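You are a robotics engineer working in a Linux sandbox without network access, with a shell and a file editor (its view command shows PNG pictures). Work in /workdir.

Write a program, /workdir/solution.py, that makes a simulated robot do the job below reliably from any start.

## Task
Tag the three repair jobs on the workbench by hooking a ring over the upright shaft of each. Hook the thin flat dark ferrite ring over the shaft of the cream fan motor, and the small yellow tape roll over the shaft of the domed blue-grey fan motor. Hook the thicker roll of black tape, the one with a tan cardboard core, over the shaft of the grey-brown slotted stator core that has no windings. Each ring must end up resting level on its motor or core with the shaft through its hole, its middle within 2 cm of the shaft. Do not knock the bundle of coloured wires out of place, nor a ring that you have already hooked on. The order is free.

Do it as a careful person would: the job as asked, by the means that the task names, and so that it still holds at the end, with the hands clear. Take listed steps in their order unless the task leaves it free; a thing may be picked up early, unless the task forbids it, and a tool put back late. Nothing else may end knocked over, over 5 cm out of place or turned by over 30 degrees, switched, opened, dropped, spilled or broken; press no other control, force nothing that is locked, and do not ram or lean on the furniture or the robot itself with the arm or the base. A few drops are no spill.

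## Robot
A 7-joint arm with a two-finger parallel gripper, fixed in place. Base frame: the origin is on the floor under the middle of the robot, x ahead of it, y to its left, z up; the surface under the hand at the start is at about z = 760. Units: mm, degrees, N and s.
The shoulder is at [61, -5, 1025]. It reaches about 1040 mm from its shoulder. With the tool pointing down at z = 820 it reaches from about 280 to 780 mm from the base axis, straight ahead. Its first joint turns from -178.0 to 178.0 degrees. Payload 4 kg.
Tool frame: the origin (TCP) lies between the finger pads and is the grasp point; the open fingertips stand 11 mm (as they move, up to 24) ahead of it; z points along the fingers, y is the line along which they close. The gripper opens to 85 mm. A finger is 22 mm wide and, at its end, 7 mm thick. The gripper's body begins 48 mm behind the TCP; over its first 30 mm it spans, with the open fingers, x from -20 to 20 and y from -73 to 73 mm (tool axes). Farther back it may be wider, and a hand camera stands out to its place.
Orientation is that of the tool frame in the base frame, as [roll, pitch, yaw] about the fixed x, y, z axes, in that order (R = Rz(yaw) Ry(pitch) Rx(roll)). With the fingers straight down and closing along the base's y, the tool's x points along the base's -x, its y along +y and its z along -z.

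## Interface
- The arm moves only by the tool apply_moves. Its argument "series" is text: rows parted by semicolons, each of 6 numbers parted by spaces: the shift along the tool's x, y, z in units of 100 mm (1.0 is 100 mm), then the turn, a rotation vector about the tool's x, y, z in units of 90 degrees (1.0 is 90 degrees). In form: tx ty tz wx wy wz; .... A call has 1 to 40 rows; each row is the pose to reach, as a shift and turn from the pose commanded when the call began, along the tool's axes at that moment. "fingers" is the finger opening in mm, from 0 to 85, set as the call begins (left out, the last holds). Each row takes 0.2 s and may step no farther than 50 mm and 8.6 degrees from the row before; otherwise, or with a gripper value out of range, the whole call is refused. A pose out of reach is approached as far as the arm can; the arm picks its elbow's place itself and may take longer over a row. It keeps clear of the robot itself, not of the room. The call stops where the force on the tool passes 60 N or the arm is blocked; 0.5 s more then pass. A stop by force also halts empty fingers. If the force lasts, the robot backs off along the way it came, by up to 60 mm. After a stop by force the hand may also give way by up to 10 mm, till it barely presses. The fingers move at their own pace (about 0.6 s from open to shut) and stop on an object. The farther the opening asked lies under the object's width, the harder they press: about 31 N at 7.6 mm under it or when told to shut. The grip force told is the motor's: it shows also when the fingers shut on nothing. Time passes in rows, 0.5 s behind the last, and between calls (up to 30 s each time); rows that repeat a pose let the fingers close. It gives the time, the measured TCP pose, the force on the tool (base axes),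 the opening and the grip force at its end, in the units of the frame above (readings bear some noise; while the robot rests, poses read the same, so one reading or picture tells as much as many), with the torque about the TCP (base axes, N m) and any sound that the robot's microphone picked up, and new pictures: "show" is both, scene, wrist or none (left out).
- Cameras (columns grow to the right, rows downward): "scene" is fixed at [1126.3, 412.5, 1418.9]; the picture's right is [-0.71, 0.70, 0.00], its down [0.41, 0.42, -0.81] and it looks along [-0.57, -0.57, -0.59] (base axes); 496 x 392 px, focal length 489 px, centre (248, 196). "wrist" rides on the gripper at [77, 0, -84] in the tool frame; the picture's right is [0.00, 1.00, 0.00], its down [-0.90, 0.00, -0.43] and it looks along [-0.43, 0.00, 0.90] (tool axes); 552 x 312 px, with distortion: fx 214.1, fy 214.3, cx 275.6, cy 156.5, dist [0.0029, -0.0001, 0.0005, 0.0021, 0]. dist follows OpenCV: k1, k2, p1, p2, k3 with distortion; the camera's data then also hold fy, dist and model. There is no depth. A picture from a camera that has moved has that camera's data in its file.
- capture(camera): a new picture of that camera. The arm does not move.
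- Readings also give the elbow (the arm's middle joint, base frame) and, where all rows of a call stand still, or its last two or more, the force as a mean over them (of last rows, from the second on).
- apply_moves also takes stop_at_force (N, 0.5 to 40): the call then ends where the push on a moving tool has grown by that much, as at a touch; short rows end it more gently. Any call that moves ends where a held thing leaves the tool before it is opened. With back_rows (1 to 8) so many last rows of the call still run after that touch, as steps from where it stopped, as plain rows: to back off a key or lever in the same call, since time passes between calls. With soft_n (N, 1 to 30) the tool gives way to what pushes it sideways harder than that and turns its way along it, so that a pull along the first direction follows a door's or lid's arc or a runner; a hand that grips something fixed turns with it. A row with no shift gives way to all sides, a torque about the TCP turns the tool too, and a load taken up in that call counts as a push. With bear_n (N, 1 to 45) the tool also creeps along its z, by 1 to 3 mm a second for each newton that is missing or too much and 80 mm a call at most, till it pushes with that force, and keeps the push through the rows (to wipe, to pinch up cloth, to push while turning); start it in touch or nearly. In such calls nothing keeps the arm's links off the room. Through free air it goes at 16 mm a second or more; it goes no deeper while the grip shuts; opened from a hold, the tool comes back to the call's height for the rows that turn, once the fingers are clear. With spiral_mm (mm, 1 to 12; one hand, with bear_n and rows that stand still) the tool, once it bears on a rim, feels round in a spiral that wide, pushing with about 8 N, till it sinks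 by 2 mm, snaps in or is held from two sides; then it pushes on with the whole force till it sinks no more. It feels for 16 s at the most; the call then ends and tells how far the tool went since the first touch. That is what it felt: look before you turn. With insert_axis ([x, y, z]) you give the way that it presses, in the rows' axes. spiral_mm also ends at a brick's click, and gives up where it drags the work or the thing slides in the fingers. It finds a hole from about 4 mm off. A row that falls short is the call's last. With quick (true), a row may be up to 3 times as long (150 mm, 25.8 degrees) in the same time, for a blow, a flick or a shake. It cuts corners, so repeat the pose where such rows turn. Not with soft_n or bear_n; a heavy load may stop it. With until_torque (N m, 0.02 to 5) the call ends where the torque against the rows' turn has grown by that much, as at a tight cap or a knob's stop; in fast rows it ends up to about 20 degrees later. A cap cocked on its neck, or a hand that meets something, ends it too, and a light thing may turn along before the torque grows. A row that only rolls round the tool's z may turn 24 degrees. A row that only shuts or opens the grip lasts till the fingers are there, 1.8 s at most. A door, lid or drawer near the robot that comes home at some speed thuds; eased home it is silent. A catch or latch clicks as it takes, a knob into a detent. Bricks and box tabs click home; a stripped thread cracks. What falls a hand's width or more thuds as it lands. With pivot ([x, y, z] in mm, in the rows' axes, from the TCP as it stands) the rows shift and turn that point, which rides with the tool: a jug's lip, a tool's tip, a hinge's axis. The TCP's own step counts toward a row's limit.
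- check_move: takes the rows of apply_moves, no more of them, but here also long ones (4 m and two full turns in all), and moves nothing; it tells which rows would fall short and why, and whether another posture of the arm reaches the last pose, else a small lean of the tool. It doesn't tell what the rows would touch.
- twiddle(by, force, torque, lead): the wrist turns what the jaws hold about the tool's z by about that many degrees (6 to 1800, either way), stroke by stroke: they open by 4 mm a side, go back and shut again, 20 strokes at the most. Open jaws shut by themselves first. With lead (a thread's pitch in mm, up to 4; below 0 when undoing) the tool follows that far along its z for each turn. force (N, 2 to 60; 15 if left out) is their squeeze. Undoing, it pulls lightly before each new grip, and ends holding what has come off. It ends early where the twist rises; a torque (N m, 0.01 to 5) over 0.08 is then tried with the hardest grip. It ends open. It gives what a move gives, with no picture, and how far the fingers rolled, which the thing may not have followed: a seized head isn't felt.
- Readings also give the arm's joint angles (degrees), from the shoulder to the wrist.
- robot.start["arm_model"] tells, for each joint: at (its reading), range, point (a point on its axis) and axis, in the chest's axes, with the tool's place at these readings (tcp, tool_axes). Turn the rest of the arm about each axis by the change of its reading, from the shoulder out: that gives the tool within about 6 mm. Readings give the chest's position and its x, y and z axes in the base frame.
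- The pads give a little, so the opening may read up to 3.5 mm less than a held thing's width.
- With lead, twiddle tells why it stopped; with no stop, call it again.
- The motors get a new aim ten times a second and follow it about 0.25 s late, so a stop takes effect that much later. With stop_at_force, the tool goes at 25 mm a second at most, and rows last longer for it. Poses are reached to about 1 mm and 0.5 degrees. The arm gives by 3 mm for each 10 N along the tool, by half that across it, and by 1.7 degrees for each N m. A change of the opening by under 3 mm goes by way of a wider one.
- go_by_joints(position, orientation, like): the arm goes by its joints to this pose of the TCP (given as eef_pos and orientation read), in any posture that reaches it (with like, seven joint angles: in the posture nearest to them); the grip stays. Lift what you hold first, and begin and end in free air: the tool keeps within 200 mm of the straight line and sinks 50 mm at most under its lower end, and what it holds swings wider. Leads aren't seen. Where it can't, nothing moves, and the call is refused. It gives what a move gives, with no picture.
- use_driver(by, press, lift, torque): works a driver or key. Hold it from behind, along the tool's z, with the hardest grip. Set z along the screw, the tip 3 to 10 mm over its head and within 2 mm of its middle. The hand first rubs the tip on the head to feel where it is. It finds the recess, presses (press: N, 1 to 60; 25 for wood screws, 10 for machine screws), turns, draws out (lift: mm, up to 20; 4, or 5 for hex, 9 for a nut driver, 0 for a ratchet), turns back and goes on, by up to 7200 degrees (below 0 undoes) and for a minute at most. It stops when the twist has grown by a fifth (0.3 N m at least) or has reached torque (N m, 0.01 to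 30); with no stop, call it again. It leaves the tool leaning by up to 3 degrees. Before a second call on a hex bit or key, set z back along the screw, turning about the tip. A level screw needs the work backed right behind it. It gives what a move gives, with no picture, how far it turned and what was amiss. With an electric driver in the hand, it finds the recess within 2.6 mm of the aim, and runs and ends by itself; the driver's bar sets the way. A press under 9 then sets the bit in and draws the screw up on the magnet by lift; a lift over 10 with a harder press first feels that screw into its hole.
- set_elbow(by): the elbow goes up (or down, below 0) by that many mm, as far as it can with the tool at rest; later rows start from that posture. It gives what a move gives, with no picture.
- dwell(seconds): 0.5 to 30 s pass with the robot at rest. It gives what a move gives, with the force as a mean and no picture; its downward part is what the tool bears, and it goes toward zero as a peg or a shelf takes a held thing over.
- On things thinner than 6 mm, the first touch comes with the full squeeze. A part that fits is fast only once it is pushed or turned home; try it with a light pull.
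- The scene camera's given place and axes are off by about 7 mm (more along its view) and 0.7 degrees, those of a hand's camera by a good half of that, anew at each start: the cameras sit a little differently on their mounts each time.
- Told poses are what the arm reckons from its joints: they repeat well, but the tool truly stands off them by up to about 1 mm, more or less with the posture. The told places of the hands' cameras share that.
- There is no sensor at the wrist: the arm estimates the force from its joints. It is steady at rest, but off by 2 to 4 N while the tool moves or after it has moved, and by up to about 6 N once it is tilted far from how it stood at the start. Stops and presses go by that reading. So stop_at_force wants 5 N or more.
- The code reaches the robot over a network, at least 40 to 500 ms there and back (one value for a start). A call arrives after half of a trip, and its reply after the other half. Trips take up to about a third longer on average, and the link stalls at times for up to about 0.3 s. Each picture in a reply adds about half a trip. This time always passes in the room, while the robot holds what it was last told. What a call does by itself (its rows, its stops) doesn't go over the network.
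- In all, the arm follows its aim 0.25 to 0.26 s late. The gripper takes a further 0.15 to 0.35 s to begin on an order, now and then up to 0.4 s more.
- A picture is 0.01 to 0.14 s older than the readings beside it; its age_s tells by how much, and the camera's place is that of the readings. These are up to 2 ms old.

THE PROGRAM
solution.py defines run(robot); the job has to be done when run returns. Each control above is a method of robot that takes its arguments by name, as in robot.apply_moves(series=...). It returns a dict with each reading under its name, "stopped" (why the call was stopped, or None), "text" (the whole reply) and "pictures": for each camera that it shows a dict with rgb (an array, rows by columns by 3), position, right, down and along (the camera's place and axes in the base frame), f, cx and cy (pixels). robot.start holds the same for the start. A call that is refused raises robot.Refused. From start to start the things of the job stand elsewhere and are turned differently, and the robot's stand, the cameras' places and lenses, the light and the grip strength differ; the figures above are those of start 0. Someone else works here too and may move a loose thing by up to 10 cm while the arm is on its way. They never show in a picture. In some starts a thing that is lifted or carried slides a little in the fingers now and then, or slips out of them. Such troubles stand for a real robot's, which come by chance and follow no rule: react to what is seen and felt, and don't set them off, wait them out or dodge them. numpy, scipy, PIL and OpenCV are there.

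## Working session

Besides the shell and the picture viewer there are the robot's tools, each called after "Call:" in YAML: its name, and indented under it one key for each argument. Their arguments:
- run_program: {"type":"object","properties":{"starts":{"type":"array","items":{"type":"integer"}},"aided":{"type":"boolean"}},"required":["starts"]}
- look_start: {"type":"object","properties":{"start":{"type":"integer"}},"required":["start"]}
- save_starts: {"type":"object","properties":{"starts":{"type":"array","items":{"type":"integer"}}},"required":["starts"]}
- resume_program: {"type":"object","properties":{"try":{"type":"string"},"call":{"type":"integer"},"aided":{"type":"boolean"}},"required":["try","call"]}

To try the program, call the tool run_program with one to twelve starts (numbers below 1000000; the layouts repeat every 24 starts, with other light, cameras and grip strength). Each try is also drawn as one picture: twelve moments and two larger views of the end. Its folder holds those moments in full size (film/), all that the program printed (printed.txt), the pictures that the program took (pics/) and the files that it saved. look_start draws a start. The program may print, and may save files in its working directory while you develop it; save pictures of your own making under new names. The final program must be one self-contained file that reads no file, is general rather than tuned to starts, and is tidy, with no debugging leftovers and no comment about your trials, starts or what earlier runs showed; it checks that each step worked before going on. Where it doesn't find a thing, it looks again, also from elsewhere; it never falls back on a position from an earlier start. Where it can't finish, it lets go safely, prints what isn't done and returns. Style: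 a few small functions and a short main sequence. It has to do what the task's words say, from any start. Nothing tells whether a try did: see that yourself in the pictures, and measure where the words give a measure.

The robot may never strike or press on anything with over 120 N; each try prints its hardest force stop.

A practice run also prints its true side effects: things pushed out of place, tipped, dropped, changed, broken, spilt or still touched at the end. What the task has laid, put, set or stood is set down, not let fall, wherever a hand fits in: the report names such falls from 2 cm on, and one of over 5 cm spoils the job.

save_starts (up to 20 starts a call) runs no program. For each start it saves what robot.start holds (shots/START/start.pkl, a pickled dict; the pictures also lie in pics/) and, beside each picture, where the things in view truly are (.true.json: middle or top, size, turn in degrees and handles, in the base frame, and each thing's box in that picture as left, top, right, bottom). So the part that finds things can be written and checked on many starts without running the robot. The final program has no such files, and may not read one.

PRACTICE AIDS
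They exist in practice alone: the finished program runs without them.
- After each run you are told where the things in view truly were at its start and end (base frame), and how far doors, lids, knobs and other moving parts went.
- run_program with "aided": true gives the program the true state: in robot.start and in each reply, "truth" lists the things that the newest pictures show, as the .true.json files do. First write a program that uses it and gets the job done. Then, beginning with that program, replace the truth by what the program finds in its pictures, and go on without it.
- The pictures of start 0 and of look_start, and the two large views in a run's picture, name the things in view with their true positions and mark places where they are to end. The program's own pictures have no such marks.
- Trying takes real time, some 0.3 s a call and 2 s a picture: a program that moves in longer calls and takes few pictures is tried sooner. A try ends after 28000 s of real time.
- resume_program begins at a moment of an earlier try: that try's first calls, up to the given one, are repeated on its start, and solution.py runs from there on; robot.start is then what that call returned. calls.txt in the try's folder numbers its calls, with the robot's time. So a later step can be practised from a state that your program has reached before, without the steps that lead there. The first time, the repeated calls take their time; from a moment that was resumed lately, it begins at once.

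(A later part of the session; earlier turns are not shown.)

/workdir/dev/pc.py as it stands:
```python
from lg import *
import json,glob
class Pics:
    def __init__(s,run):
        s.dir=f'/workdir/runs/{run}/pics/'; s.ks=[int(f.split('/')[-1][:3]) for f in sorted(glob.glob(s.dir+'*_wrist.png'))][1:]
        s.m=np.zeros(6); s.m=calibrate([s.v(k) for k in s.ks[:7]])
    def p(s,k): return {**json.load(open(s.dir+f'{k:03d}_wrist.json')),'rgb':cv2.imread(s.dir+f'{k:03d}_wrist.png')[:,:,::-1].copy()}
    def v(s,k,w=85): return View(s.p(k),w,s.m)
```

Call:
run_program:
  starts: [88,89,90,91,92,93,94,95,96,97,98,99]

```text
start 88: the program ran to its end; ended at 248 s after 93 calls; force stops 0; side effects: none; picture: runs/039_start88/film.png
truly, at the start (base frame, mm): ferrite ring middle [805.0, 41.0, 767.0], turned 90.0 degrees; cream fan motor middle [828.0, -247.0, 809.0], turned 90.0 degrees; yellow tape roll middle [910.0, -14.0, 788.0], turned 90.0 degrees; grey fan motor middle [802.0, -81.0, 809.0], turned 90.0 degrees; insulating tape middle [611.0, -28.0, 772.0], turned 15.0 degrees; bare stator core middle [640.0, 100.0, 830.0], turned 90.0 degrees; lead wire bundle middle [848.0, -162.0, 816.0], turned 18.0 degrees; wooden stator holder middle [640.0, 100.0, 788.0], turned 90.0 degrees; blue screw tray middle [555.0, 285.0, 771.0], turned 90.0 degrees; test board switch middle [571.0, 395.0, 816.0], turned to -0.0 degrees (shut 0.0, open 44.0); wooden stator holder middle [680.0, 285.0, 785.0], turned 90.0 degrees
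truly, at the end (base frame, mm): ferrite ring middle [828.0, -247.0, 869.0], turned 144.0 degrees; cream fan motor middle [828.0, -247.0, 809.0], turned 90.0 degrees; yellow tape roll middle [801.0, -77.0, 871.0], turned 14.0 degrees; grey fan motor middle [802.0, -81.0, 809.0], turned 90.0 degrees; insulating tape middle [640.0, 100.0, 857.0], turned 38.0 degrees; bare stator core middle [640.0, 100.0, 830.0], turned 90.0 degrees; lead wire bundle middle [849.0, -162.0, 816.0], turned 18.0 degrees; cream motor shaft middle [828.0, -247.0, 868.0], turned to -0.6 degrees (shut 0.0, open 360.0); grey motor shaft middle [810.0, -96.0, 870.0], turned to -1.3 degrees (shut 0.0, open 360.0); grey motor cover middle [653.0, -245.0, 778.0], turned 90.0 degrees; cardboard sheet middle [711.0, -177.0, 762.0], turned 90.0 degrees; white polybag middle [729.0, -400.0, 770.0], its own corners [[789.0, -433.0, 763.0], [774.0, -334.0, 773.0], [660.0, -350.0, 773.0], [687.0, -471.0, 769.0]], 80% lying open; trade card middle [913.0, -251.0, 760.0], turned 174.0 degrees; green motor cover middle [625.0, -375.0, 778.0], turned 90.0 degrees; insulating film offcut middle [880.0, -111.0, 760.0], turned 90.0 degrees; taped mixer shell middle [1020.0, -251.0, 805.0], turned 90.0 degrees
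truly, parts that move: test board switch turns from 0 (shut) to 44 (open) degrees: -0 at the start, -0 to -0 on the way, -0 at the end; grey motor shaft turns from 0 (shut) to 360 (open) degrees: 0.1 at the start, -1.3 to 0.2 on the way, -1.3 at the end; cream motor shaft turns from 0 (shut) to 360 (open) degrees: -0 at the start, -0.6 to -0 on the way, -0.6 at the end; fan stand spindle turns from 0 (shut) to 360 (open) degrees: -0 at the start, -0 to -0 on the way, -0 at the end; green long-nose pliers handle turns from 2 (shut) to -22 (open) degrees: -0 at the start, -0 to 0.1 on the way, 0.1 at the end; red wire stripper handle turns from 10 (shut) to -14 (open) degrees: 0 at the start, 0 to 0 on the way, 0 at the end; paper press lever turns from 0 (shut) to 31 (open) degrees: -0 at the start, -0 to -0 on the way, -0 at the end

start 89: the program ran to its end; ended at 290 s after 117 calls; force stops 0; side effects: none; picture: runs/039_start89/film.png
truly, at the start (base frame, mm): ferrite ring middle [755.0, -109.0, 767.0], turned 90.0 degrees; cream fan motor middle [778.0, -397.0, 809.0], turned 90.0 degrees; yellow tape roll middle [860.0, -164.0, 788.0], turned 90.0 degrees; grey fan motor middle [752.0, -231.0, 809.0], turned 90.0 degrees; insulating tape middle [551.0, -235.0, 772.0], turned -69.0 degrees; bare stator core middle [590.0, -50.0, 830.0], turned 90.0 degrees; lead wire bundle middle [798.0, -312.0, 816.0], turned 18.0 degrees; test board switch middle [521.0, 245.0, 816.0], turned to -0.0 degrees (shut 0.0, open 44.0); clear light bulb middle [520.0, 345.0, 871.0], turned 90.0 degrees; blue screw tray middle [505.0, 135.0, 771.0], turned 90.0 degrees; wooden stator holder middle [630.0, 135.0, 785.0], turned 90.0 degrees;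 wooden stator holder middle [590.0, -50.0, 788.0], turned 90.0 degrees; orange probe's lead middle [679.0, 311.0, 763.0]; green plastic lid middle [715.0, 30.0, 771.0], turned 90.0 degrees; black probe lead middle [725.0, 246.0, 762.0]; fan stand spindle middle [823.0, 129.0, 844.0], turned to -0.0 degrees (shut 0.0, open 360.0)
truly, at the end (base frame, mm): ferrite ring middle [778.0, -397.0, 869.0], turned 142.0 degrees; cream fan motor middle [778.0, -397.0, 809.0], turned 90.0 degrees; yellow tape roll middle [750.0, -227.0, 871.0], turned 4.0 degrees; grey fan motor middle [752.0, -231.0, 809.0], turned 90.0 degrees; insulating tape middle [590.0, -49.0, 857.0], turned -49.0 degrees; bare stator core middle [590.0, -50.0, 830.0], turned 90.0 degrees; lead wire bundle middle [799.0, -312.0, 816.0], turned 18.0 degrees; cream motor shaft middle [778.0, -397.0, 868.0], turned to -0.0 degrees (shut 0.0, open 360.0); grey motor shaft middle [760.0, -246.0, 870.0], turned to -1.0 degrees (shut 0.0, open 360.0); grey motor cover middle [603.0, -395.0, 778.0], turned 90.0 degrees; cardboard sheet middle [661.0, -327.0, 762.0], turned 90.0 degrees; white polybag middle [679.0, -550.0, 771.0], its own corners [[738.0, -582.0, 763.0], [724.0, -485.0, 773.0], [611.0, -500.0, 773.0], [638.0, -620.0, 768.0]], 78% lying open; trade card middle [863.0, -401.0, 760.0], turned 174.0 degrees; green motor cover middle [575.0, -525.0, 778.0], turned 90.0 degrees; insulating film offcut middle [830.0, -261.0, 760.0], turned 90.0 degrees; taped mixer shell middle [970.0, -401.0, 805.0], turned 90.0 degrees
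truly, parts that move: test board switch turns from 0 (shut) to 44 (open) degrees: -0 at the start, -0 to -0 on the way, -0 at the end; fan stand spindle turns from 0 (shut) to 360 (open) degrees: -0 at the start, -0 to -0 on the way, -0 at the end; grey motor shaft turns from 0 (shut) to 360 (open) degrees: 0.1 at the start, -1.2 to 0.1 on the way, -1 at the end; cream motor shaft turns from 0 (shut) to 360 (open) degrees: -0 at the start, -0.1 to -0 on the way, -0 at the end; green long-nose pliers handle turns from 2 (shut) to -22 (open) degrees: -0 at the start, -0 to -0 on the way, -0 at the end; paper press lever turns from 0 (shut) to 31 (open) degrees: -0 at the start, -0 to -0 on the way, -0 at the end; red wire stripper handle turns from 10 (shut) to -14 (open) degrees: 0 at the start, 0 to 0 on the way, 0 at the end
Setback: the fingers missed the black tape roll

start 90: the program ran to its end; ended at 263 s after 93 calls; force stops 0; side effects: none; picture: runs/039_start90/film.png
truly, at the start (base frame, mm): ferrite ring middle [755.0, -109.0, 767.0], turned 90.0 degrees; cream fan motor middle [778.0, -397.0, 809.0], turned 90.0 degrees; yellow tape roll middle [860.0, -164.0, 788.0], turned 90.0 degrees; grey fan motor middle [752.0, -231.0, 809.0], turned 90.0 degrees; insulating tape middle [571.0, -159.0, 772.0], turned -70.0 degrees; bare stator core middle [590.0, -50.0, 830.0], turned 90.0 degrees; lead wire bundle middle [798.0, -312.0, 816.0], turned 18.0 degrees; grey motor shaft middle [760.0, -246.0, 870.0], turned to 0.1 degrees (shut 0.0, open 360.0); grey motor cover middle [603.0, -395.0, 778.0], turned 90.0 degrees; wooden stator holder middle [590.0, -50.0, 788.0], turned 90.0 degrees; cardboard sheet middle [661.0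, -327.0, 762.0], turned 90.0 degrees; cream motor shaft middle [778.0, -397.0, 868.0], turned to -0.0 degrees (shut 0.0, open 360.0); green motor cover middle [575.0, -525.0, 778.0], turned 90.0 degrees
truly, at the end (base frame, mm): ferrite ring middle [778.0, -397.0, 869.0], turned 130.0 degrees; cream fan motor middle [778.0, -397.0, 809.0], turned 90.0 degrees; yellow tape roll middle [750.0, -227.0, 871.0], turned -1.0 degrees; grey fan motor middle [752.0, -231.0, 809.0], turned 90.0 degrees; insulating tape middle [589.0, -50.0, 857.0], turned -153.0 degrees; bare stator core middle [590.0, -50.0, 830.0], turned 90.0 degrees; lead wire bundle middle [799.0, -312.0, 816.0], turned 19.0 degrees; cream motor shaft middle [778.0, -397.0, 868.0], turned to 0.1 degrees (shut 0.0, open 360.0); grey motor shaft middle [760.0, -246.0, 870.0], turned to -0.5 degrees (shut 0.0, open 360.0); grey motor cover middle [603.0, -395.0, 778.0], turned 90.0 degrees; cardboard sheet middle [661.0, -327.0, 762.0], turned 90.0 degrees; white polybag middle [679.0, -550.0, 770.0], its own corners [[739.0, -583.0, 763.0], [724.0, -484.0, 773.0], [610.0, -500.0, 773.0], [637.0, -621.0, 769.0]], 80% lying open; trade card middle [863.0, -401.0, 760.0], turned 174.0 degrees; green motor cover middle [575.0, -525.0, 778.0], turned 90.0 degrees; insulating film offcut middle [830.0, -261.0, 760.0], turned 90.0 degrees; taped mixer shell middle [970.0, -401.0, 805.0], turned 90.0 degrees
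truly, parts that move: grey motor shaft turns from 0 (shut) to 360 (open) degrees: 0.1 at the start, -0.5 to 0.2 on the way, -0.5 at the end; cream motor shaft turns from 0 (shut) to 360 (open) degrees: -0 at the start, -0 to 0.1 on the way, 0.1 at the end; fan stand spindle turns from 0 (shut) to 360 (open) degrees: -0 at the start, -0 to -0 on the way, -0 at the end; green long-nose pliers handle turns from 2 (shut) to -22 (open) degrees: -0 at the start, -0 to 0.1 on the way, 0.1 at the end; red wire stripper handle turns from 10 (shut) to -14 (open) degrees: 0 at the start, 0 to 0 on the way, 0 at the end; paper press lever turns from 0 (shut) to 31 (open) degrees: -0 at the start, -0 to -0 on the way, -0 at the end; test board switch turns from 0 (shut) to 44 (open) degrees: -0 at the start, -0 to -0 on the way, -0 at the end

start 91: the program ran to its end; ended at 276 s after 106 calls; force stops 0; side effects: none; picture: runs/039_start91/film.png
truly, at the start (base frame, mm): ferrite ring middle [755.0, 291.0, 767.0], turned 90.0 degrees; cream fan motor middle [778.0, 3.0, 809.0], turned 90.0 degrees; yellow tape roll middle [860.0, 236.0, 788.0], turned 90.0 degrees; grey fan motor middle [752.0, 169.0, 809.0], turned 90.0 degrees; insulating tape middle [598.0, 131.0, 773.0], turned 163.0 degrees; bare stator core middle [590.0, 350.0, 830.0], turned 90.0 degrees; lead wire bundle middle [798.0, 88.0, 816.0], turned 18.0 degrees; green motor cover middle [575.0, -125.0, 778.0], turned 90.0 degrees; grey motor cover middle [603.0, 5.0, 778.0], turned 90.0 degrees; cream motor shaft middle [778.0, 3.0, 868.0], turned to -0.0 degrees (shut 0.0, open 360.0); white polybag middle [679.0, -150.0, 771.0], its own corners [[738.0, -182.0, 763.0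], [724.0, -85.0, 773.0], [611.0, -100.0, 773.0], [637.0, -220.0, 768.0]], 78% lying open; cardboard sheet middle [661.0, 73.0, 762.0], turned 90.0 degrees; grey motor shaft middle [760.0, 154.0, 870.0], turned to 0.1 degrees (shut 0.0, open 360.0)
truly, at the end (base frame, mm): ferrite ring middle [778.0, 3.0, 869.0], turned 16.0 degrees; cream fan motor middle [778.0, 3.0, 809.0], turned 90.0 degrees; yellow tape roll middle [750.0, 173.0, 871.0], turned 3.0 degrees; grey fan motor middle [752.0, 169.0, 809.0], turned 90.0 degrees; insulating tape middle [590.0, 350.0, 857.0], turned -112.0 degrees; bare stator core middle [590.0, 350.0, 830.0], turned 90.0 degrees; lead wire bundle middle [798.0, 88.0, 816.0], turned 18.0 degrees; cream motor shaft middle [778.0, 3.0, 868.0], turned to 0.1 degrees (shut 0.0, open 360.0); grey motor shaft middle [760.0, 154.0, 870.0], turned to 0.1 degrees (shut 0.0, open 360.0); grey motor cover middle [603.0, 5.0, 778.0], turned 90.0 degrees; white polybag middle [679.0, -150.0, 770.0], its own corners [[739.0, -183.0, 763.0], [724.0, -84.0, 773.0], [609.0, -100.0, 773.0], [637.0, -221.0, 769.0]], 81% lying open; cardboard sheet middle [661.0, 73.0, 762.0], turned 90.0 degrees; trade card middle [863.0, -1.0, 760.0], turned 174.0 degrees; green motor cover middle [575.0, -125.0, 778.0], turned 90.0 degrees; taped mixer shell middle [970.0, -1.0, 805.0], turned 90.0 degrees; insulating film offcut middle [830.0, 139.0, 760.0], turned 90.0 degrees
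truly, parts that move: cream motor shaft turns from 0 (shut) to 360 (open) degrees: -0 at the start, -0 to 0.1 on the way, 0.1 at the end; grey motor shaft turns from 0 (shut) to 360 (open) degrees: 0.1 at the start, 0.1 to 0.2 on the way, 0.1 at the end; fan stand spindle turns from 0 (shut) to 360 (open) degrees: -0 at the start, -0 to -0 on the way, -0 at the end; green long-nose pliers handle turns from 2 (shut) to -22 (open) degrees: -0 at the start, -0 to -0 on the way, -0 at the end; paper press lever turns from 0 (shut) to 31 (open) degrees: -0 at the start, -0 to -0 on the way, -0 at the end; red wire stripper handle turns from 10 (shut) to -14 (open) degrees: 0 at the start, 0 to 0 on the way, 0 at the end; test board switch turns from 0 (shut) to 44 (open) degrees: -0 at the start, -0 to -0 on the way, -0 at the end

start 92: the program ran to its end; ended at 318 s after 110 calls; force stops 0; side effects: none; picture: runs/039_start92/film.png
truly, at the start (base frame, mm): ferrite ring middle [755.0, -110.0, 767.0], turned 90.0 degrees; cream fan motor middle [778.0, -397.0, 809.0], turned 90.0 degrees; yellow tape roll middle [860.0, -164.0, 788.0], turned 90.0 degrees; grey fan motor middle [752.0, -231.0, 809.0], turned 90.0 degrees; insulating tape middle [599.0, -174.0, 773.0], turned 79.0 degrees; bare stator core middle [590.0, -50.0, 830.0], turned 90.0 degrees; lead wire bundle middle [798.0, -312.0, 816.0], turned 18.0 degrees; grey motor cover middle [603.0, -395.0, 778.0], turned 90.0 degrees; wooden stator holder middle [590.0, -50.0, 788.0], turned 90.0 degrees; grey motor shaft middle [760.0, -246.0, 870.0], turned to 0.1 degrees (shut 0.0, open 360.0); cardboard sheet middle [661.0, -327.0, 762.0], turned 90.0 degrees
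truly, at the end (base frame, mm): ferrite ring middle [778.0, -397.0, 869.0], turned 151.0 degrees; cream fan motor middle [778.0, -397.0, 809.0], turned 90.0 degrees; yellow tape roll middle [750.0, -228.0, 871.0], turned 4.0 degrees; grey fan motor middle [752.0, -231.0, 809.0], turned 90.0 degrees; insulating tape middle [590.0, -51.0, 857.0], turned 7.0 degrees; bare stator core middle [590.0, -50.0, 830.0], turned 90.0 degrees; lead wire bundle middle [799.0, -312.0, 816.0], turned 19.0 degrees; cream motor shaft middle [778.0, -397.0, 868.0], turned to 0.0 degrees (shut 0.0, open 360.0); grey motor shaft middle [761.0, -246.0, 870.0], turned to 2.8 degrees (shut 0.0, open 360.0); grey motor cover middle [603.0, -395.0, 778.0], turned 90.0 degrees; cardboard sheet middle [661.0, -327.0, 762.0], turned 90.0 degrees; white polybag middle [679.0, -551.0, 770.0], its own corners [[739.0, -584.0, 763.0], [724.0, -484.0, 773.0], [609.0, -500.0, 773.0], [636.0, -621.0, 770.0]], 81% lying open; trade card middle [863.0, -402.0, 760.0], turned 174.0 degrees; green motor cover middle [575.0, -525.0, 778.0], turned 90.0 degrees; insulating film offcut middle [830.0, -261.0, 760.0], turned 90.0 degrees; taped mixer shell middle [970.0, -401.0, 805.0], turned 90.0 degrees
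truly, parts that move: grey motor shaft turns from 0 (shut) to 360 (open) degrees: 0.1 at the start, 0.1 to 2.8 on the way, 2.8 at the end; cream motor shaft turns from 0 (shut) to 360 (open) degrees: -0 at the start, -0 to -0 on the way, 0 at the end; green long-nose pliers handle turns from 2 (shut) to -22 (open) degrees: -0 at the start, -0.8 to -0 on the way, -0.8 at the end; fan stand spindle turns from 0 (shut) to 360 (open) degrees: -0 at the start, -0 to -0 on the way, -0 at the end; red wire stripper handle turns from 10 (shut) to -14 (open) degrees: 0 at the start, 0 to 0 on the way, 0 at the end; paper press lever turns from 0 (shut) to 31 (open) degrees: -0 at the start, -0 to -0 on the way, -0 at the end; test board switch turns from 0 (shut) to 44 (open) degrees: -0 at the start, -0 to -0 on the way, -0 at the end
Setback: the fingers met something over the ferrite ring

start 93: the program ran to its end; ended at 310 s after 106 calls; force stops 0; side effects: none; picture: runs/039_start93/film.png
truly, at the start (base frame, mm): ferrite ring middle [755.0, -109.0, 767.0], turned 90.0 degrees; cream fan motor middle [778.0, -397.0, 809.0], turned 90.0 degrees; yellow tape roll middle [860.0, -164.0, 788.0], turned 90.0 degrees; grey fan motor middle [752.0, -231.0, 809.0], turned 90.0 degrees; insulating tape middle [615.0, -181.0, 773.0], turned -115.0 degrees; bare stator core middle [590.0, -50.0, 830.0], turned 90.0 degrees; lead wire bundle middle [798.0, -312.0, 816.0], turned 18.0 degrees; grey motor cover middle [603.0, -395.0, 778.0], turned 90.0 degrees; wooden stator holder middle [590.0, -50.0, 788.0], turned 90.0 degrees
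truly, at the end (base frame, mm): ferrite ring middle [778.0, -397.0, 869.0], turned 170.0 degrees; cream fan motor middle [778.0, -397.0, 809.0], turned 90.0 degrees; yellow tape roll middle [751.0, -227.0, 871.0], turned 2.0 degrees; grey fan motor middle [752.0, -231.0, 809.0], turned 90.0 degrees; insulating tape middle [589.0, -50.0, 857.0], turned -82.0 degrees; bare stator core middle [590.0, -50.0, 830.0], turned 90.0 degrees; lead wire bundle middle [799.0, -312.0, 816.0], turned 18.0 degrees; cream motor shaft middle [778.0, -397.0, 868.0], turned to 0.0 degrees (shut 0.0, open 360.0); grey motor shaft middle [760.0, -246.0, 870.0], turned to 0.4 degrees (shut 0.0, open 360.0); grey motor cover middle [603.0, -395.0, 778.0], turned 90.0 degrees; cardboard sheet middle [661.0, -327.0, 762.0], turned 90.0 degrees; white polybag middle [679.0, -550.0, 770.0], its own corners [[739.0, -584.0, 763.0], [725.0, -483.0, 773.0], [609.0, -500.0, 773.0], [636.0, -621.0, 770.0]], 81% lying open; trade card middle [863.0, -401.0, 760.0], turned 174.0 degrees; green motor cover middle [575.0, -525.0, 778.0], turned 90.0 degrees; insulating film offcut middle [830.0, -261.0, 760.0], turned 90.0 degrees; taped mixer shell middle [970.0, -401.0, 805.0], turned 90.0 degrees
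truly, parts that move: grey motor shaft turns from 0 (shut) to 360 (open) degrees: 0.1 at the start, -0.8 to 0.4 on the way, 0.4 at the end; cream motor shaft turns from 0 (shut) to 360 (open) degrees: -0 at the start, -0 to -0 on the way, 0 at the end; green long-nose pliers handle turns from 2 (shut) to -22 (open) degrees: -0 at the start, -0 to -0 on the way, 0 at the end; fan stand spindle turns from 0 (shut) to 360 (open) degrees: -0 at the start, -0 to -0 on the way, -0 at the end; red wire stripper handle turns from 10 (shut) to -14 (open) degrees: 0 at the start, 0 to 0 on the way, 0 at the end; paper press lever turns from 0 (shut) to 31 (open) degrees: -0 at the start, -0 to -0 on the way, -0 at the end; test board switch turns from 0 (shut) to 44 (open) degrees: -0 at the start, -0 to -0 on the way, -0 at the end

start 94: the program ran to its end; ended at 345 s after 130 calls; force stops 0; side effects: none; picture: runs/039_start94/film.png
truly, at the start (base frame, mm): ferrite ring middle [755.0, 290.0, 767.0], turned 90.0 degrees; cream fan motor middle [778.0, 3.0, 809.0], turned 90.0 degrees; yellow tape roll middle [860.0, 236.0, 788.0], turned 90.0 degrees; grey fan motor middle [752.0, 169.0, 809.0], turned 90.0 degrees; insulating tape middle [554.0, 194.0, 772.0], turned 157.0 degrees; bare stator core middle [590.0, 350.0, 830.0], turned 90.0 degrees; lead wire bundle middle [798.0, 88.0, 816.0], turned 18.0 degrees; wooden stator holder middle [590.0, 350.0, 788.0], turned 90.0 degrees; blue screw tray middle [505.0, 535.0, 771.0], turned 90.0 degrees
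truly, at the end (base frame, mm): ferrite ring middle [778.0, 3.0, 869.0], turned 12.0 degrees; cream fan motor middle [778.0, 3.0, 809.0], turned 90.0 degrees; yellow tape roll middle [750.0, 173.0, 871.0], turned 12.0 degrees; grey fan motor middle [752.0, 169.0, 809.0], turned 90.0 degrees; insulating tape middle [590.0, 349.0, 857.0], turned 127.0 degrees; bare stator core middle [590.0, 350.0, 830.0], turned 90.0 degrees; lead wire bundle middle [798.0, 88.0, 816.0], turned 18.0 degrees; cream motor shaft middle [778.0, 3.0, 868.0], turned to 0.6 degrees (shut 0.0, open 360.0); grey motor shaft middle [759.0, 153.0, 870.0], turned to -3.6 degrees (shut 0.0, open 360.0); grey motor cover middle [603.0, 5.0, 778.0], turned 90.0 degrees; white polybag middle [679.0, -151.0, 771.0], its own corners [[739.0, -183.0, 763.0], [724.0, -85.0, 773.0], [610.0, -100.0, 773.0], [637.0, -221.0, 768.0]], 79% lying open; cardboard sheet middle [661.0, 73.0, 762.0], turned 90.0 degrees; trade card middle [863.0, -2.0, 760.0], turned 174.0 degrees; green motor cover middle [575.0, -125.0, 778.0], turned 90.0 degrees; taped mixer shell middle [970.0, -1.0, 805.0], turned 90.0 degrees; insulating film offcut middle [830.0, 139.0, 760.0], turned 90.0 degrees
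truly, parts that move: grey motor shaft turns from 0 (shut) to 360 (open) degrees: 0.1 at the start, -3.8 to 0.1 on the way, -3.6 at the end; cream motor shaft turns from 0 (shut) to 360 (open) degrees: -0 at the start, -0 to 0.6 on the way, 0.6 at the end; green long-nose pliers handle turns from 2 (shut) to -22 (open) degrees: -0 at the start, -0 to -0 on the way, -0 at the end; fan stand spindle turns from 0 (shut) to 360 (open) degrees: -0 at the start, -0 to -0 on the way, -0 at the end; red wire stripper handle turns from 10 (shut) to -14 (open) degrees: 0 at the start, 0 to 0 on the way, 0 at the end; paper press lever turns from 0 (shut) to 31 (open) degrees: -0 at the start, -0 to -0 on the way, -0 at the end; test board switch turns from 0 (shut) to 44 (open) degrees: -0 at the start, -0 to -0 on the way, -0 at the end
Setback: the fingers missed the black tape roll

start 95: the program ran to its end; ended at 290 s after 106 calls; force stops 0; side effects: none; picture: runs/039_start95/film.png
truly, at the start (base frame, mm): ferrite ring middle [755.0, 340.0, 767.0], turned 90.0 degrees; cream fan motor middle [778.0, 53.0, 809.0], turned 90.0 degrees; yellow tape roll middle [860.0, 286.0, 788.0], turned 90.0 degrees; grey fan motor middle [752.0, 219.0, 809.0], turned 90.0 degrees; insulating tape middle [595.0, 205.0, 773.0], turned 45.0 degrees; bare stator core middle [590.0, 400.0, 830.0], turned 90.0 degrees; lead wire bundle middle [798.0, 138.0, 816.0], turned 18.0 degrees; green motor cover middle [575.0, -75.0, 778.0], turned 90.0 degrees; grey motor cover middle [603.0, 55.0, 778.0], turned 90.0 degrees; cream motor shaft middle [778.0, 53.0, 868.0], turned to -0.0 degrees (shut 0.0, open 360.0); white polybag middle [679.0, -101.0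, 771.0], its own corners [[738.0, -133.0, 763.0], [724.0, -35.0, 773.0], [611.0, -50.0, 773.0], [637.0, -170.0, 768.0]], 78% lying open; cardboard sheet middle [661.0, 123.0, 762.0], turned 90.0 degrees; grey motor shaft middle [760.0, 204.0, 870.0], turned to 0.1 degrees (shut 0.0, open 360.0)
truly, at the end (base frame, mm): ferrite ring middle [778.0, 53.0, 869.0], turned 19.0 degrees; cream fan motor middle [778.0, 53.0, 809.0], turned 90.0 degrees; yellow tape roll middle [751.0, 223.0, 871.0], turned 30.0 degrees; grey fan motor middle [752.0, 219.0, 809.0], turned 90.0 degrees; insulating tape middle [590.0, 400.0, 857.0], turned 61.0 degrees; bare stator core middle [590.0, 400.0, 830.0], turned 90.0 degrees; lead wire bundle middle [799.0, 138.0, 816.0], turned 18.0 degrees; cream motor shaft middle [778.0, 53.0, 868.0], turned to 0.0 degrees (shut 0.0, open 360.0); grey motor shaft middle [760.0, 203.0, 870.0], turned to -1.6 degrees (shut 0.0, open 360.0); grey motor cover middle [603.0, 55.0, 778.0], turned 90.0 degrees; white polybag middle [679.0, -101.0, 771.0], its own corners [[738.0, -133.0, 763.0], [724.0, -35.0, 773.0], [611.0, -50.0, 773.0], [637.0, -170.0, 768.0]], 78% lying open; cardboard sheet middle [661.0, 123.0, 762.0], turned 90.0 degrees; trade card middle [863.0, 48.0, 760.0], turned 174.0 degrees; green motor cover middle [575.0, -75.0, 778.0], turned 90.0 degrees; taped mixer shell middle [970.0, 49.0, 805.0], turned 90.0 degrees; insulating film offcut middle [830.0, 189.0, 760.0], turned 90.0 degrees
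truly, parts that move: cream motor shaft turns from 0 (shut) to 360 (open) degrees: -0 at the start, -0 to -0 on the way, 0 at the end; grey motor shaft turns from 0 (shut) to 360 (open) degrees: 0.1 at the start, -1.6 to 0.1 on the way, -1.6 at the end; fan stand spindle turns from 0 (shut) to 360 (open) degrees: -0 at the start, -0 to -0 on the way, -0 at the end; green long-nose pliers handle turns from 2 (shut) to -22 (open) degrees: -0 at the start, -0 to -0 on the way, -0 at the end; paper press lever turns from 0 (shut) to 31 (open) degrees: -0 at the start, -0 to -0 on the way, -0 at the end; red wire stripper handle turns from 10 (shut) to -14 (open) degrees: 0 at the start, 0 to 0 on the way, 0 at the end; test board switch turns from 0 (shut) to 44 (open) degrees: -0 at the start, -0 to -0 on the way, -0 at the end

start 96: the program ran to its end; ended at 258 s after 93 calls; force stops 0; side effects: none; picture: runs/039_start96/film.png
truly, at the start (base frame, mm): ferrite ring middle [805.0, 40.0, 767.0], turned 90.0 degrees; cream fan motor middle [828.0, -247.0, 809.0], turned 90.0 degrees; yellow tape roll middle [910.0, -14.0, 788.0], turned 90.0 degrees; grey fan motor middle [802.0, -81.0, 809.0], turned 90.0 degrees; insulating tape middle [650.0, -87.0, 773.0], turned 18.0 degrees; bare stator core middle [640.0, 100.0, 830.0], turned 90.0 degrees; lead wire bundle middle [848.0, -162.0, 816.0], turned 18.0 degrees
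truly, at the end (base frame, mm): ferrite ring middle [828.0, -247.0, 869.0], turned 144.0 degrees; cream fan motor middle [828.0, -247.0, 809.0], turned 90.0 degrees; yellow tape roll middle [800.0, -78.0, 871.0], turned 20.0 degrees; grey fan motor middle [802.0, -81.0, 809.0], turned 90.0 degrees; insulating tape middle [640.0, 99.0, 857.0], turned 31.0 degrees; bare stator core middle [640.0, 100.0, 830.0], turned 90.0 degrees; lead wire bundle middle [849.0, -162.0, 816.0], turned 18.0 degrees; cream motor shaft middle [828.0, -247.0, 868.0], turned to -0.1 degrees (shut 0.0, open 360.0); grey motor shaft middle [811.0, -96.0, 870.0], turned to 3.2 degrees (shut 0.0, open 360.0); grey motor cover middle [653.0, -245.0, 778.0], turned 90.0 degrees; cardboard sheet middle [711.0, -177.0, 762.0], turned 90.0 degrees; white polybag middle [729.0, -401.0, 770.0], its own corners [[789.0, -433.0, 763.0], [774.0, -335.0, 773.0], [660.0, -350.0, 773.0], [687.0, -471.0, 768.0]], 80% lying open; trade card middle [913.0, -252.0, 760.0], turned 174.0 degrees; green motor cover middle [625.0, -375.0, 778.0], turned 90.0 degrees; insulating film offcut middle [880.0, -111.0, 760.0], turned 90.0 degrees; taped mixer shell middle [1020.0, -251.0, 805.0], turned 90.0 degrees
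truly, parts that move: grey motor shaft turns from 0 (shut) to 360 (open) degrees: 0.1 at the start, 0.1 to 3.4 on the way, 3.2 at the end; cream motor shaft turns from 0 (shut) to 360 (open) degrees: -0 at the start, -0.1 to -0 on the way, -0.1 at the end; fan stand spindle turns from 0 (shut) to 360 (open) degrees: -0 at the start, -0 to -0 on the way, -0 at the end; green long-nose pliers handle turns from 2 (shut) to -22 (open) degrees: -0 at the start, -0 to -0 on the way, 0 at the end; red wire stripper handle turns from 10 (shut) to -14 (open) degrees: 0 at the start, 0 to 0 on the way, 0 at the end; paper press lever turns from 0 (shut) to 31 (open) degrees: -0 at the start, -0 to -0 on the way, -0 at the end; test board switch turns from 0 (shut) to 44 (open) degrees: -0 at the start, -0 to -0 on the way, -0 at the end

start 97: the program ran to its end; ended at 254 s after 93 calls; force stops 0; side effects: none; picture: runs/039_start97/film.png
truly, at the start (base frame, mm): ferrite ring middle [755.0, -109.0, 767.0], turned 90.0 degrees; cream fan motor middle [778.0, -397.0, 809.0], turned 90.0 degrees; yellow tape roll middle [860.0, -164.0, 788.0], turned 90.0 degrees; grey fan motor middle [752.0, -231.0, 809.0], turned 90.0 degrees; insulating tape middle [548.0, -262.0, 772.0], turned 71.0 degrees; bare stator core middle [590.0, -50.0, 830.0], turned 90.0 degrees; lead wire bundle middle [798.0, -312.0, 816.0], turned 18.0 degrees
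truly, at the end (base frame, mm): ferrite ring middle [778.0, -397.0, 869.0], turned 145.0 degrees; cream fan motor middle [778.0, -397.0, 809.0], turned 90.0 degrees; yellow tape roll middle [750.0, -227.0, 871.0], turned 1.0 degrees; grey fan motor middle [752.0, -231.0, 809.0], turned 90.0 degrees; insulating tape middle [590.0, -50.0, 857.0], turned 114.0 degrees; bare stator core middle [590.0, -50.0, 830.0], turned 90.0 degrees; lead wire bundle middle [799.0, -312.0, 816.0], turned 18.0 degrees; cream motor shaft middle [778.0, -397.0, 868.0], turned to -1.1 degrees (shut 0.0, open 360.0); grey motor shaft middle [760.0, -246.0, 870.0], turned to 1.5 degrees (shut 0.0, open 360.0); grey motor cover middle [603.0, -395.0, 778.0], turned 90.0 degrees; cardboard sheet middle [661.0, -327.0, 762.0], turned 90.0 degrees; white polybag middle [679.0, -550.0, 771.0], its own corners [[738.0, -582.0, 763.0], [724.0, -485.0, 773.0], [611.0, -500.0, 773.0], [638.0, -620.0, 768.0]], 78% lying open; trade card middle [863.0, -401.0, 760.0], turned 174.0 degrees; green motor cover middle [575.0, -525.0, 778.0], turned 90.0 degrees; insulating film offcut middle [830.0, -261.0, 760.0], turned 90.0 degrees; taped mixer shell middle [970.0, -401.0, 805.0], turned 90.0 degrees
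truly, parts that move: grey motor shaft turns from 0 (shut) to 360 (open) degrees: 0.1 at the start, 0.1 to 1.5 on the way, 1.5 at the end; cream motor shaft turns from 0 (shut) to 360 (open) degrees: -0 at the start, -1.1 to -0 on the way, -1.1 at the end; green long-nose pliers handle turns from 2 (shut) to -22 (open) degrees: -0 at the start, -0.1 to -0 on the way, -0.1 at the end; fan stand spindle turns from 0 (shut) to 360 (open) degrees: -0 at the start, -0 to -0 on the way, -0 at the end; paper press lever turns from 0 (shut) to 31 (open) degrees: -0 at the start, -0 to -0 on the way, -0 at the end; red wire stripper handle turns from 10 (shut) to -14 (open) degrees: 0 at the start, 0 to 0 on the way, 0 at the end; test board switch turns from 0 (shut) to 44 (open) degrees: -0 at the start, -0 to -0 on the way, -0 at the end

start 98: the program ran to its end; ended at 257 s after 93 calls; force stops 0; side effects: none; picture: runs/039_start98/film.png
truly, at the start (base frame, mm): ferrite ring middle [755.0, -109.0, 767.0], turned 90.0 degrees; cream fan motor middle [778.0, -397.0, 809.0], turned 90.0 degrees; yellow tape roll middle [860.0, -164.0, 788.0], turned 90.0 degrees; grey fan motor middle [752.0, -231.0, 809.0], turned 90.0 degrees; insulating tape middle [595.0, -169.0, 773.0], turned 98.0 degrees; bare stator core middle [590.0, -50.0, 830.0], turned 90.0 degrees; lead wire bundle middle [798.0, -312.0, 816.0], turned 18.0 degrees; wooden stator holder middle [590.0, -50.0, 788.0], turned 90.0 degrees; blue screw tray middle [505.0, 135.0, 771.0], turned 90.0 degrees; grey motor shaft middle [760.0, -246.0, 870.0], turned to 0.1 degrees (shut 0.0, open 360.0); wooden stator holder middle [630.0, 135.0, 785.0], turned 90.0 degrees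; test board switch middle [521.0, 245.0, 816.0], turned to -0.0 degrees (shut 0.0, open 44.0); green plastic lid middle [715.0, 30.0, 771.0], turned 90.0 degrees
truly, at the end (base frame, mm): ferrite ring middle [778.0, -397.0, 869.0], turned 136.0 degrees; cream fan motor middle [778.0, -397.0, 809.0], turned 90.0 degrees; yellow tape roll middle [751.0, -227.0, 871.0], turned 10.0 degrees; grey fan motor middle [752.0, -231.0, 809.0], turned 90.0 degrees; insulating tape middle [590.0, -51.0, 857.0], turned 51.0 degrees; bare stator core middle [590.0, -50.0, 830.0], turned 90.0 degrees; lead wire bundle middle [799.0, -312.0, 816.0], turned 19.0 degrees; cream motor shaft middle [778.0, -397.0, 868.0], turned to 0.4 degrees (shut 0.0, open 360.0); grey motor shaft middle [759.0, -247.0, 870.0], turned to -4.7 degrees (shut 0.0, open 360.0); grey motor cover middle [603.0, -395.0, 778.0], turned 90.0 degrees; cardboard sheet middle [661.0, -327.0, 762.0], turned 90.0 degrees; white polybag middle [679.0, -550.0, 770.0], its own corners [[739.0, -583.0, 763.0], [724.0, -483.0, 773.0], [609.0, -500.0, 773.0], [637.0, -621.0, 770.0]], 81% lying open; trade card middle [863.0, -401.0, 760.0], turned 174.0 degrees; green motor cover middle [575.0, -525.0, 778.0], turned 90.0 degrees; insulating film offcut middle [830.0, -261.0, 760.0], turned 90.0 degrees; taped mixer shell middle [970.0, -401.0, 805.0], turned 90.0 degrees
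truly, parts that move: grey motor shaft turns from 0 (shut) to 360 (open) degrees: 0.1 at the start, -4.7 to 0.2 on the way, -4.7 at the end; test board switch turns from 0 (shut) to 44 (open) degrees: -0 at the start, -0 to -0 on the way, -0 at the end; cream motor shaft turns from 0 (shut) to 360 (open) degrees: -0 at the start, -0 to 0.4 on the way, 0.4 at the end; green long-nose pliers handle turns from 2 (shut) to -22 (open) degrees: -0 at the start, -0 to -0 on the way, -0 at the end; fan stand spindle turns from 0 (shut) to 360 (open) degrees: -0 at the start, -0 to -0 on the way, -0 at the end; paper press lever turns from 0 (shut) to 31 (open) degrees: -0 at the start, -0 to -0 on the way, -0 at the end; red wire stripper handle turns from 10 (shut) to -14 (open) degrees: 0 at the start, 0 to 0 on the way, 0 at the end

start 99: the program ran to its end; ended at 326 s after 128 calls; force stops 0; side effects: none; picture: runs/039_start99/film.png
truly, at the start (base frame, mm): ferrite ring middle [755.0, 291.0, 767.0], turned 90.0 degrees; cream fan motor middle [778.0, 3.0, 809.0], turned 90.0 degrees; yellow tape roll middle [860.0, 236.0, 788.0], turned 90.0 degrees; grey fan motor middle [752.0, 169.0, 809.0], turned 90.0 degrees; insulating tape middle [611.0, 167.0, 773.0], turned 102.0 degrees; bare stator core middle [590.0, 350.0, 830.0], turned 90.0 degrees; lead wire bundle middle [798.0, 88.0, 816.0], turned 18.0 degrees; green motor cover middle [575.0, -125.0, 778.0], turned 90.0 degrees; grey motor cover middle [603.0, 5.0, 778.0], turned 90.0 degrees; cream motor shaft middle [778.0, 3.0, 868.0], turned to -0.0 degrees (shut 0.0, open 360.0); cardboard sheet middle [661.0, 73.0, 762.0], turned 90.0 degrees; white polybag middle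 [679.0, -150.0, 771.0], its own corners [[738.0, -182.0, 763.0], [724.0, -85.0, 773.0], [611.0, -100.0, 773.0], [637.0, -220.0, 768.0]], 78% lying open; grey motor shaft middle [760.0, 154.0, 870.0], turned to 0.1 degrees (shut 0.0, open 360.0)
truly, at the end (base frame, mm): ferrite ring middle [778.0, 3.0, 869.0], turned 9.0 degrees; cream fan motor middle [778.0, 3.0, 809.0], turned 90.0 degrees; yellow tape roll middle [751.0, 173.0, 871.0], turned 12.0 degrees; grey fan motor middle [752.0, 169.0, 809.0], turned 90.0 degrees; insulating tape middle [589.0, 350.0, 857.0], turned 110.0 degrees; bare stator core middle [590.0, 350.0, 830.0], turned 90.0 degrees; lead wire bundle middle [798.0, 88.0, 816.0], turned 18.0 degrees; cream motor shaft middle [778.0, 3.0, 868.0], turned to 0.0 degrees (shut 0.0, open 360.0); grey motor shaft middle [759.0, 153.0, 870.0], turned to -3.9 degrees (shut 0.0, open 360.0); grey motor cover middle [603.0, 5.0, 778.0], turned 90.0 degrees; white polybag middle [679.0, -150.0, 770.0], its own corners [[739.0, -183.0, 763.0], [724.0, -84.0, 773.0], [610.0, -100.0, 773.0], [637.0, -220.0, 768.0]], 79% lying open; cardboard sheet middle [661.0, 73.0, 762.0], turned 90.0 degrees; trade card middle [863.0, -1.0, 760.0], turned 174.0 degrees; green motor cover middle [575.0, -125.0, 778.0], turned 90.0 degrees; taped mixer shell middle [970.0, -1.0, 805.0], turned 90.0 degrees; insulating film offcut middle [830.0, 139.0, 760.0], turned 90.0 degrees
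truly, parts that move: cream motor shaft turns from 0 (shut) to 360 (open) degrees: -0 at the start, -0 to -0 on the way, 0 at the end; grey motor shaft turns from 0 (shut) to 360 (open) degrees: 0.1 at the start, -3.9 to 0.2 on the way, -3.9 at the end; fan stand spindle turns from 0 (shut) to 360 (open) degrees: -0 at the start, -0 to -0 on the way, -0 at the end; green long-nose pliers handle turns from 2 (shut) to -22 (open) degrees: -0 at the start, -0 to -0 on the way, -0 at the end; paper press lever turns from 0 (shut) to 31 (open) degrees: -0 at the start, -0 to -0 on the way, -0 at the end; red wire stripper handle turns from 10 (shut) to -14 (open) degrees: 0 at the start, 0 to 0 on the way, 0 at the end; test board switch turns from 0 (shut) to 44 (open) degrees: -0 at the start, -0 to -0 on the way, -0 at the end
Setback: the fingers met something over the black tape roll
```

```bash
cd /workdir && ls && cmp solution.py dev/final_v18.py && echo same && wc -l solution.py && cat dev/t79.py && echo ------- && cat dev/t80.py && ls -d */039* 039* 2>/dev/null
```

```text
dev
dump.py
pics
runs
shots
solution.py
start0
v
same
893 solution.py
from pc import *
ims=[]
for k in range(76,88):
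    im=cv2.imread(f'/workdir/runs/038_start{k}/film.png')[600:1000,67:573]
    ims.append(cv2.putText(cv2.resize(im,(455,360)),str(k),(5,25),0,.8,(0,255,255),2))
sheet(ims,4)
import os; print(sorted(os.listdir('/workdir/runs/038_start76/film')))
-------
from pc import *
from multiprocessing import Pool
def one(k):
    P=Pics(f'038_start{k}'); out=[]
    # groups of five close-ups: consecutive pictures at the close-up height
    pos=[np.array(P.p(i)['position']) for i in P.ks]
    i=7
    while i<len(P.ks)-4:
        g=pos[i:i+5]
        if all(abs(p[2]-1054)<12 for p in g) and max(np.linalg.norm(p-g[0]) for p in g)<60:
            vs=[P.v(j) for j in P.ks[i:i+5]]; c=g[0]+21*heading(bearing(g[0]))
            for ring in JOBS:
                pose=find(vs,ring,on_bench(ring,c),30,(0,9),least=0.75)
                if pose is not None: out.append(f'{P.ks[i]}:{ring.name.split()[0]}{pose[:3].round()}'); break
            i+=5
        else: i+=1
    return k,out
if __name__=='__main__':
    with Pool(2) as p:
        for k,o in p.imap(one,(76,78,83,84,85,86)): print(k,*o,flush=True)
runs/039_start88
runs/039_start89
runs/039_start90
runs/039_start91
runs/039_start92
runs/039_start93
runs/039_start94
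runs/039_start95
runs/039_start96
runs/039_start97
runs/039_start98
runs/039_start99
```

```bash
cd /workdir/dev && sed -e 's/range(76,88)/range(88,100)/; s/038_start{k}/039_start{k}/; s/038_start76/039_start88/' t79.py > t81.py && sed -e 's/038_start/039_start/; s/(76,78,83,84,85,86)/(89,92,94,99)/' t80.py > t82.py && python3 t81.py && timeout 500 python3 t82.py; for k in 89 92 94 99; do echo "== $k"; cat ../runs/039_start$k/printed.txt; done
```

```text
['00_0s.png', '01_24s.png', '02_38s.png', '03_58s.png', '04_82s.png', '05_96s.png', '06_120s.png', '07_135s.png', '08_160s.png', '09_189s.png', '10_210s.png', '11_248s.png']
89 19:ferrite[ 755. -109.  771.] 54:yellow[ 860. -164.  802.] 87:yellow[ 552. -235.  779.] 116:yellow[ 623. -168.  779.]
92 20:ferrite[ 755. -110.  771.] 45:ferrite[ 755. -110.  771.] 79:yellow[ 860. -165.  802.] 111:yellow[ 599. -174.  778.]
94 20:ferrite[755. 291. 771.] 38:ferrite[725. 301. 770.] 73:yellow[860. 236. 803.] 105:yellow[555. 194. 780.] 134:yellow[599. 129. 780.]
99 19:ferrite[755. 290. 770.] 37:ferrite[724. 300. 770.] 71:yellow[860. 236. 802.] 103:yellow[611. 167. 778.] 129:yellow[578. 217. 778.]
== 89
Setback: the fingers missed the black tape roll
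== 92
Setback: the fingers met something over the ferrite ring
== 94
Setback: the fingers missed the black tape roll
== 99
Setback: the fingers met something over the black tape roll
```

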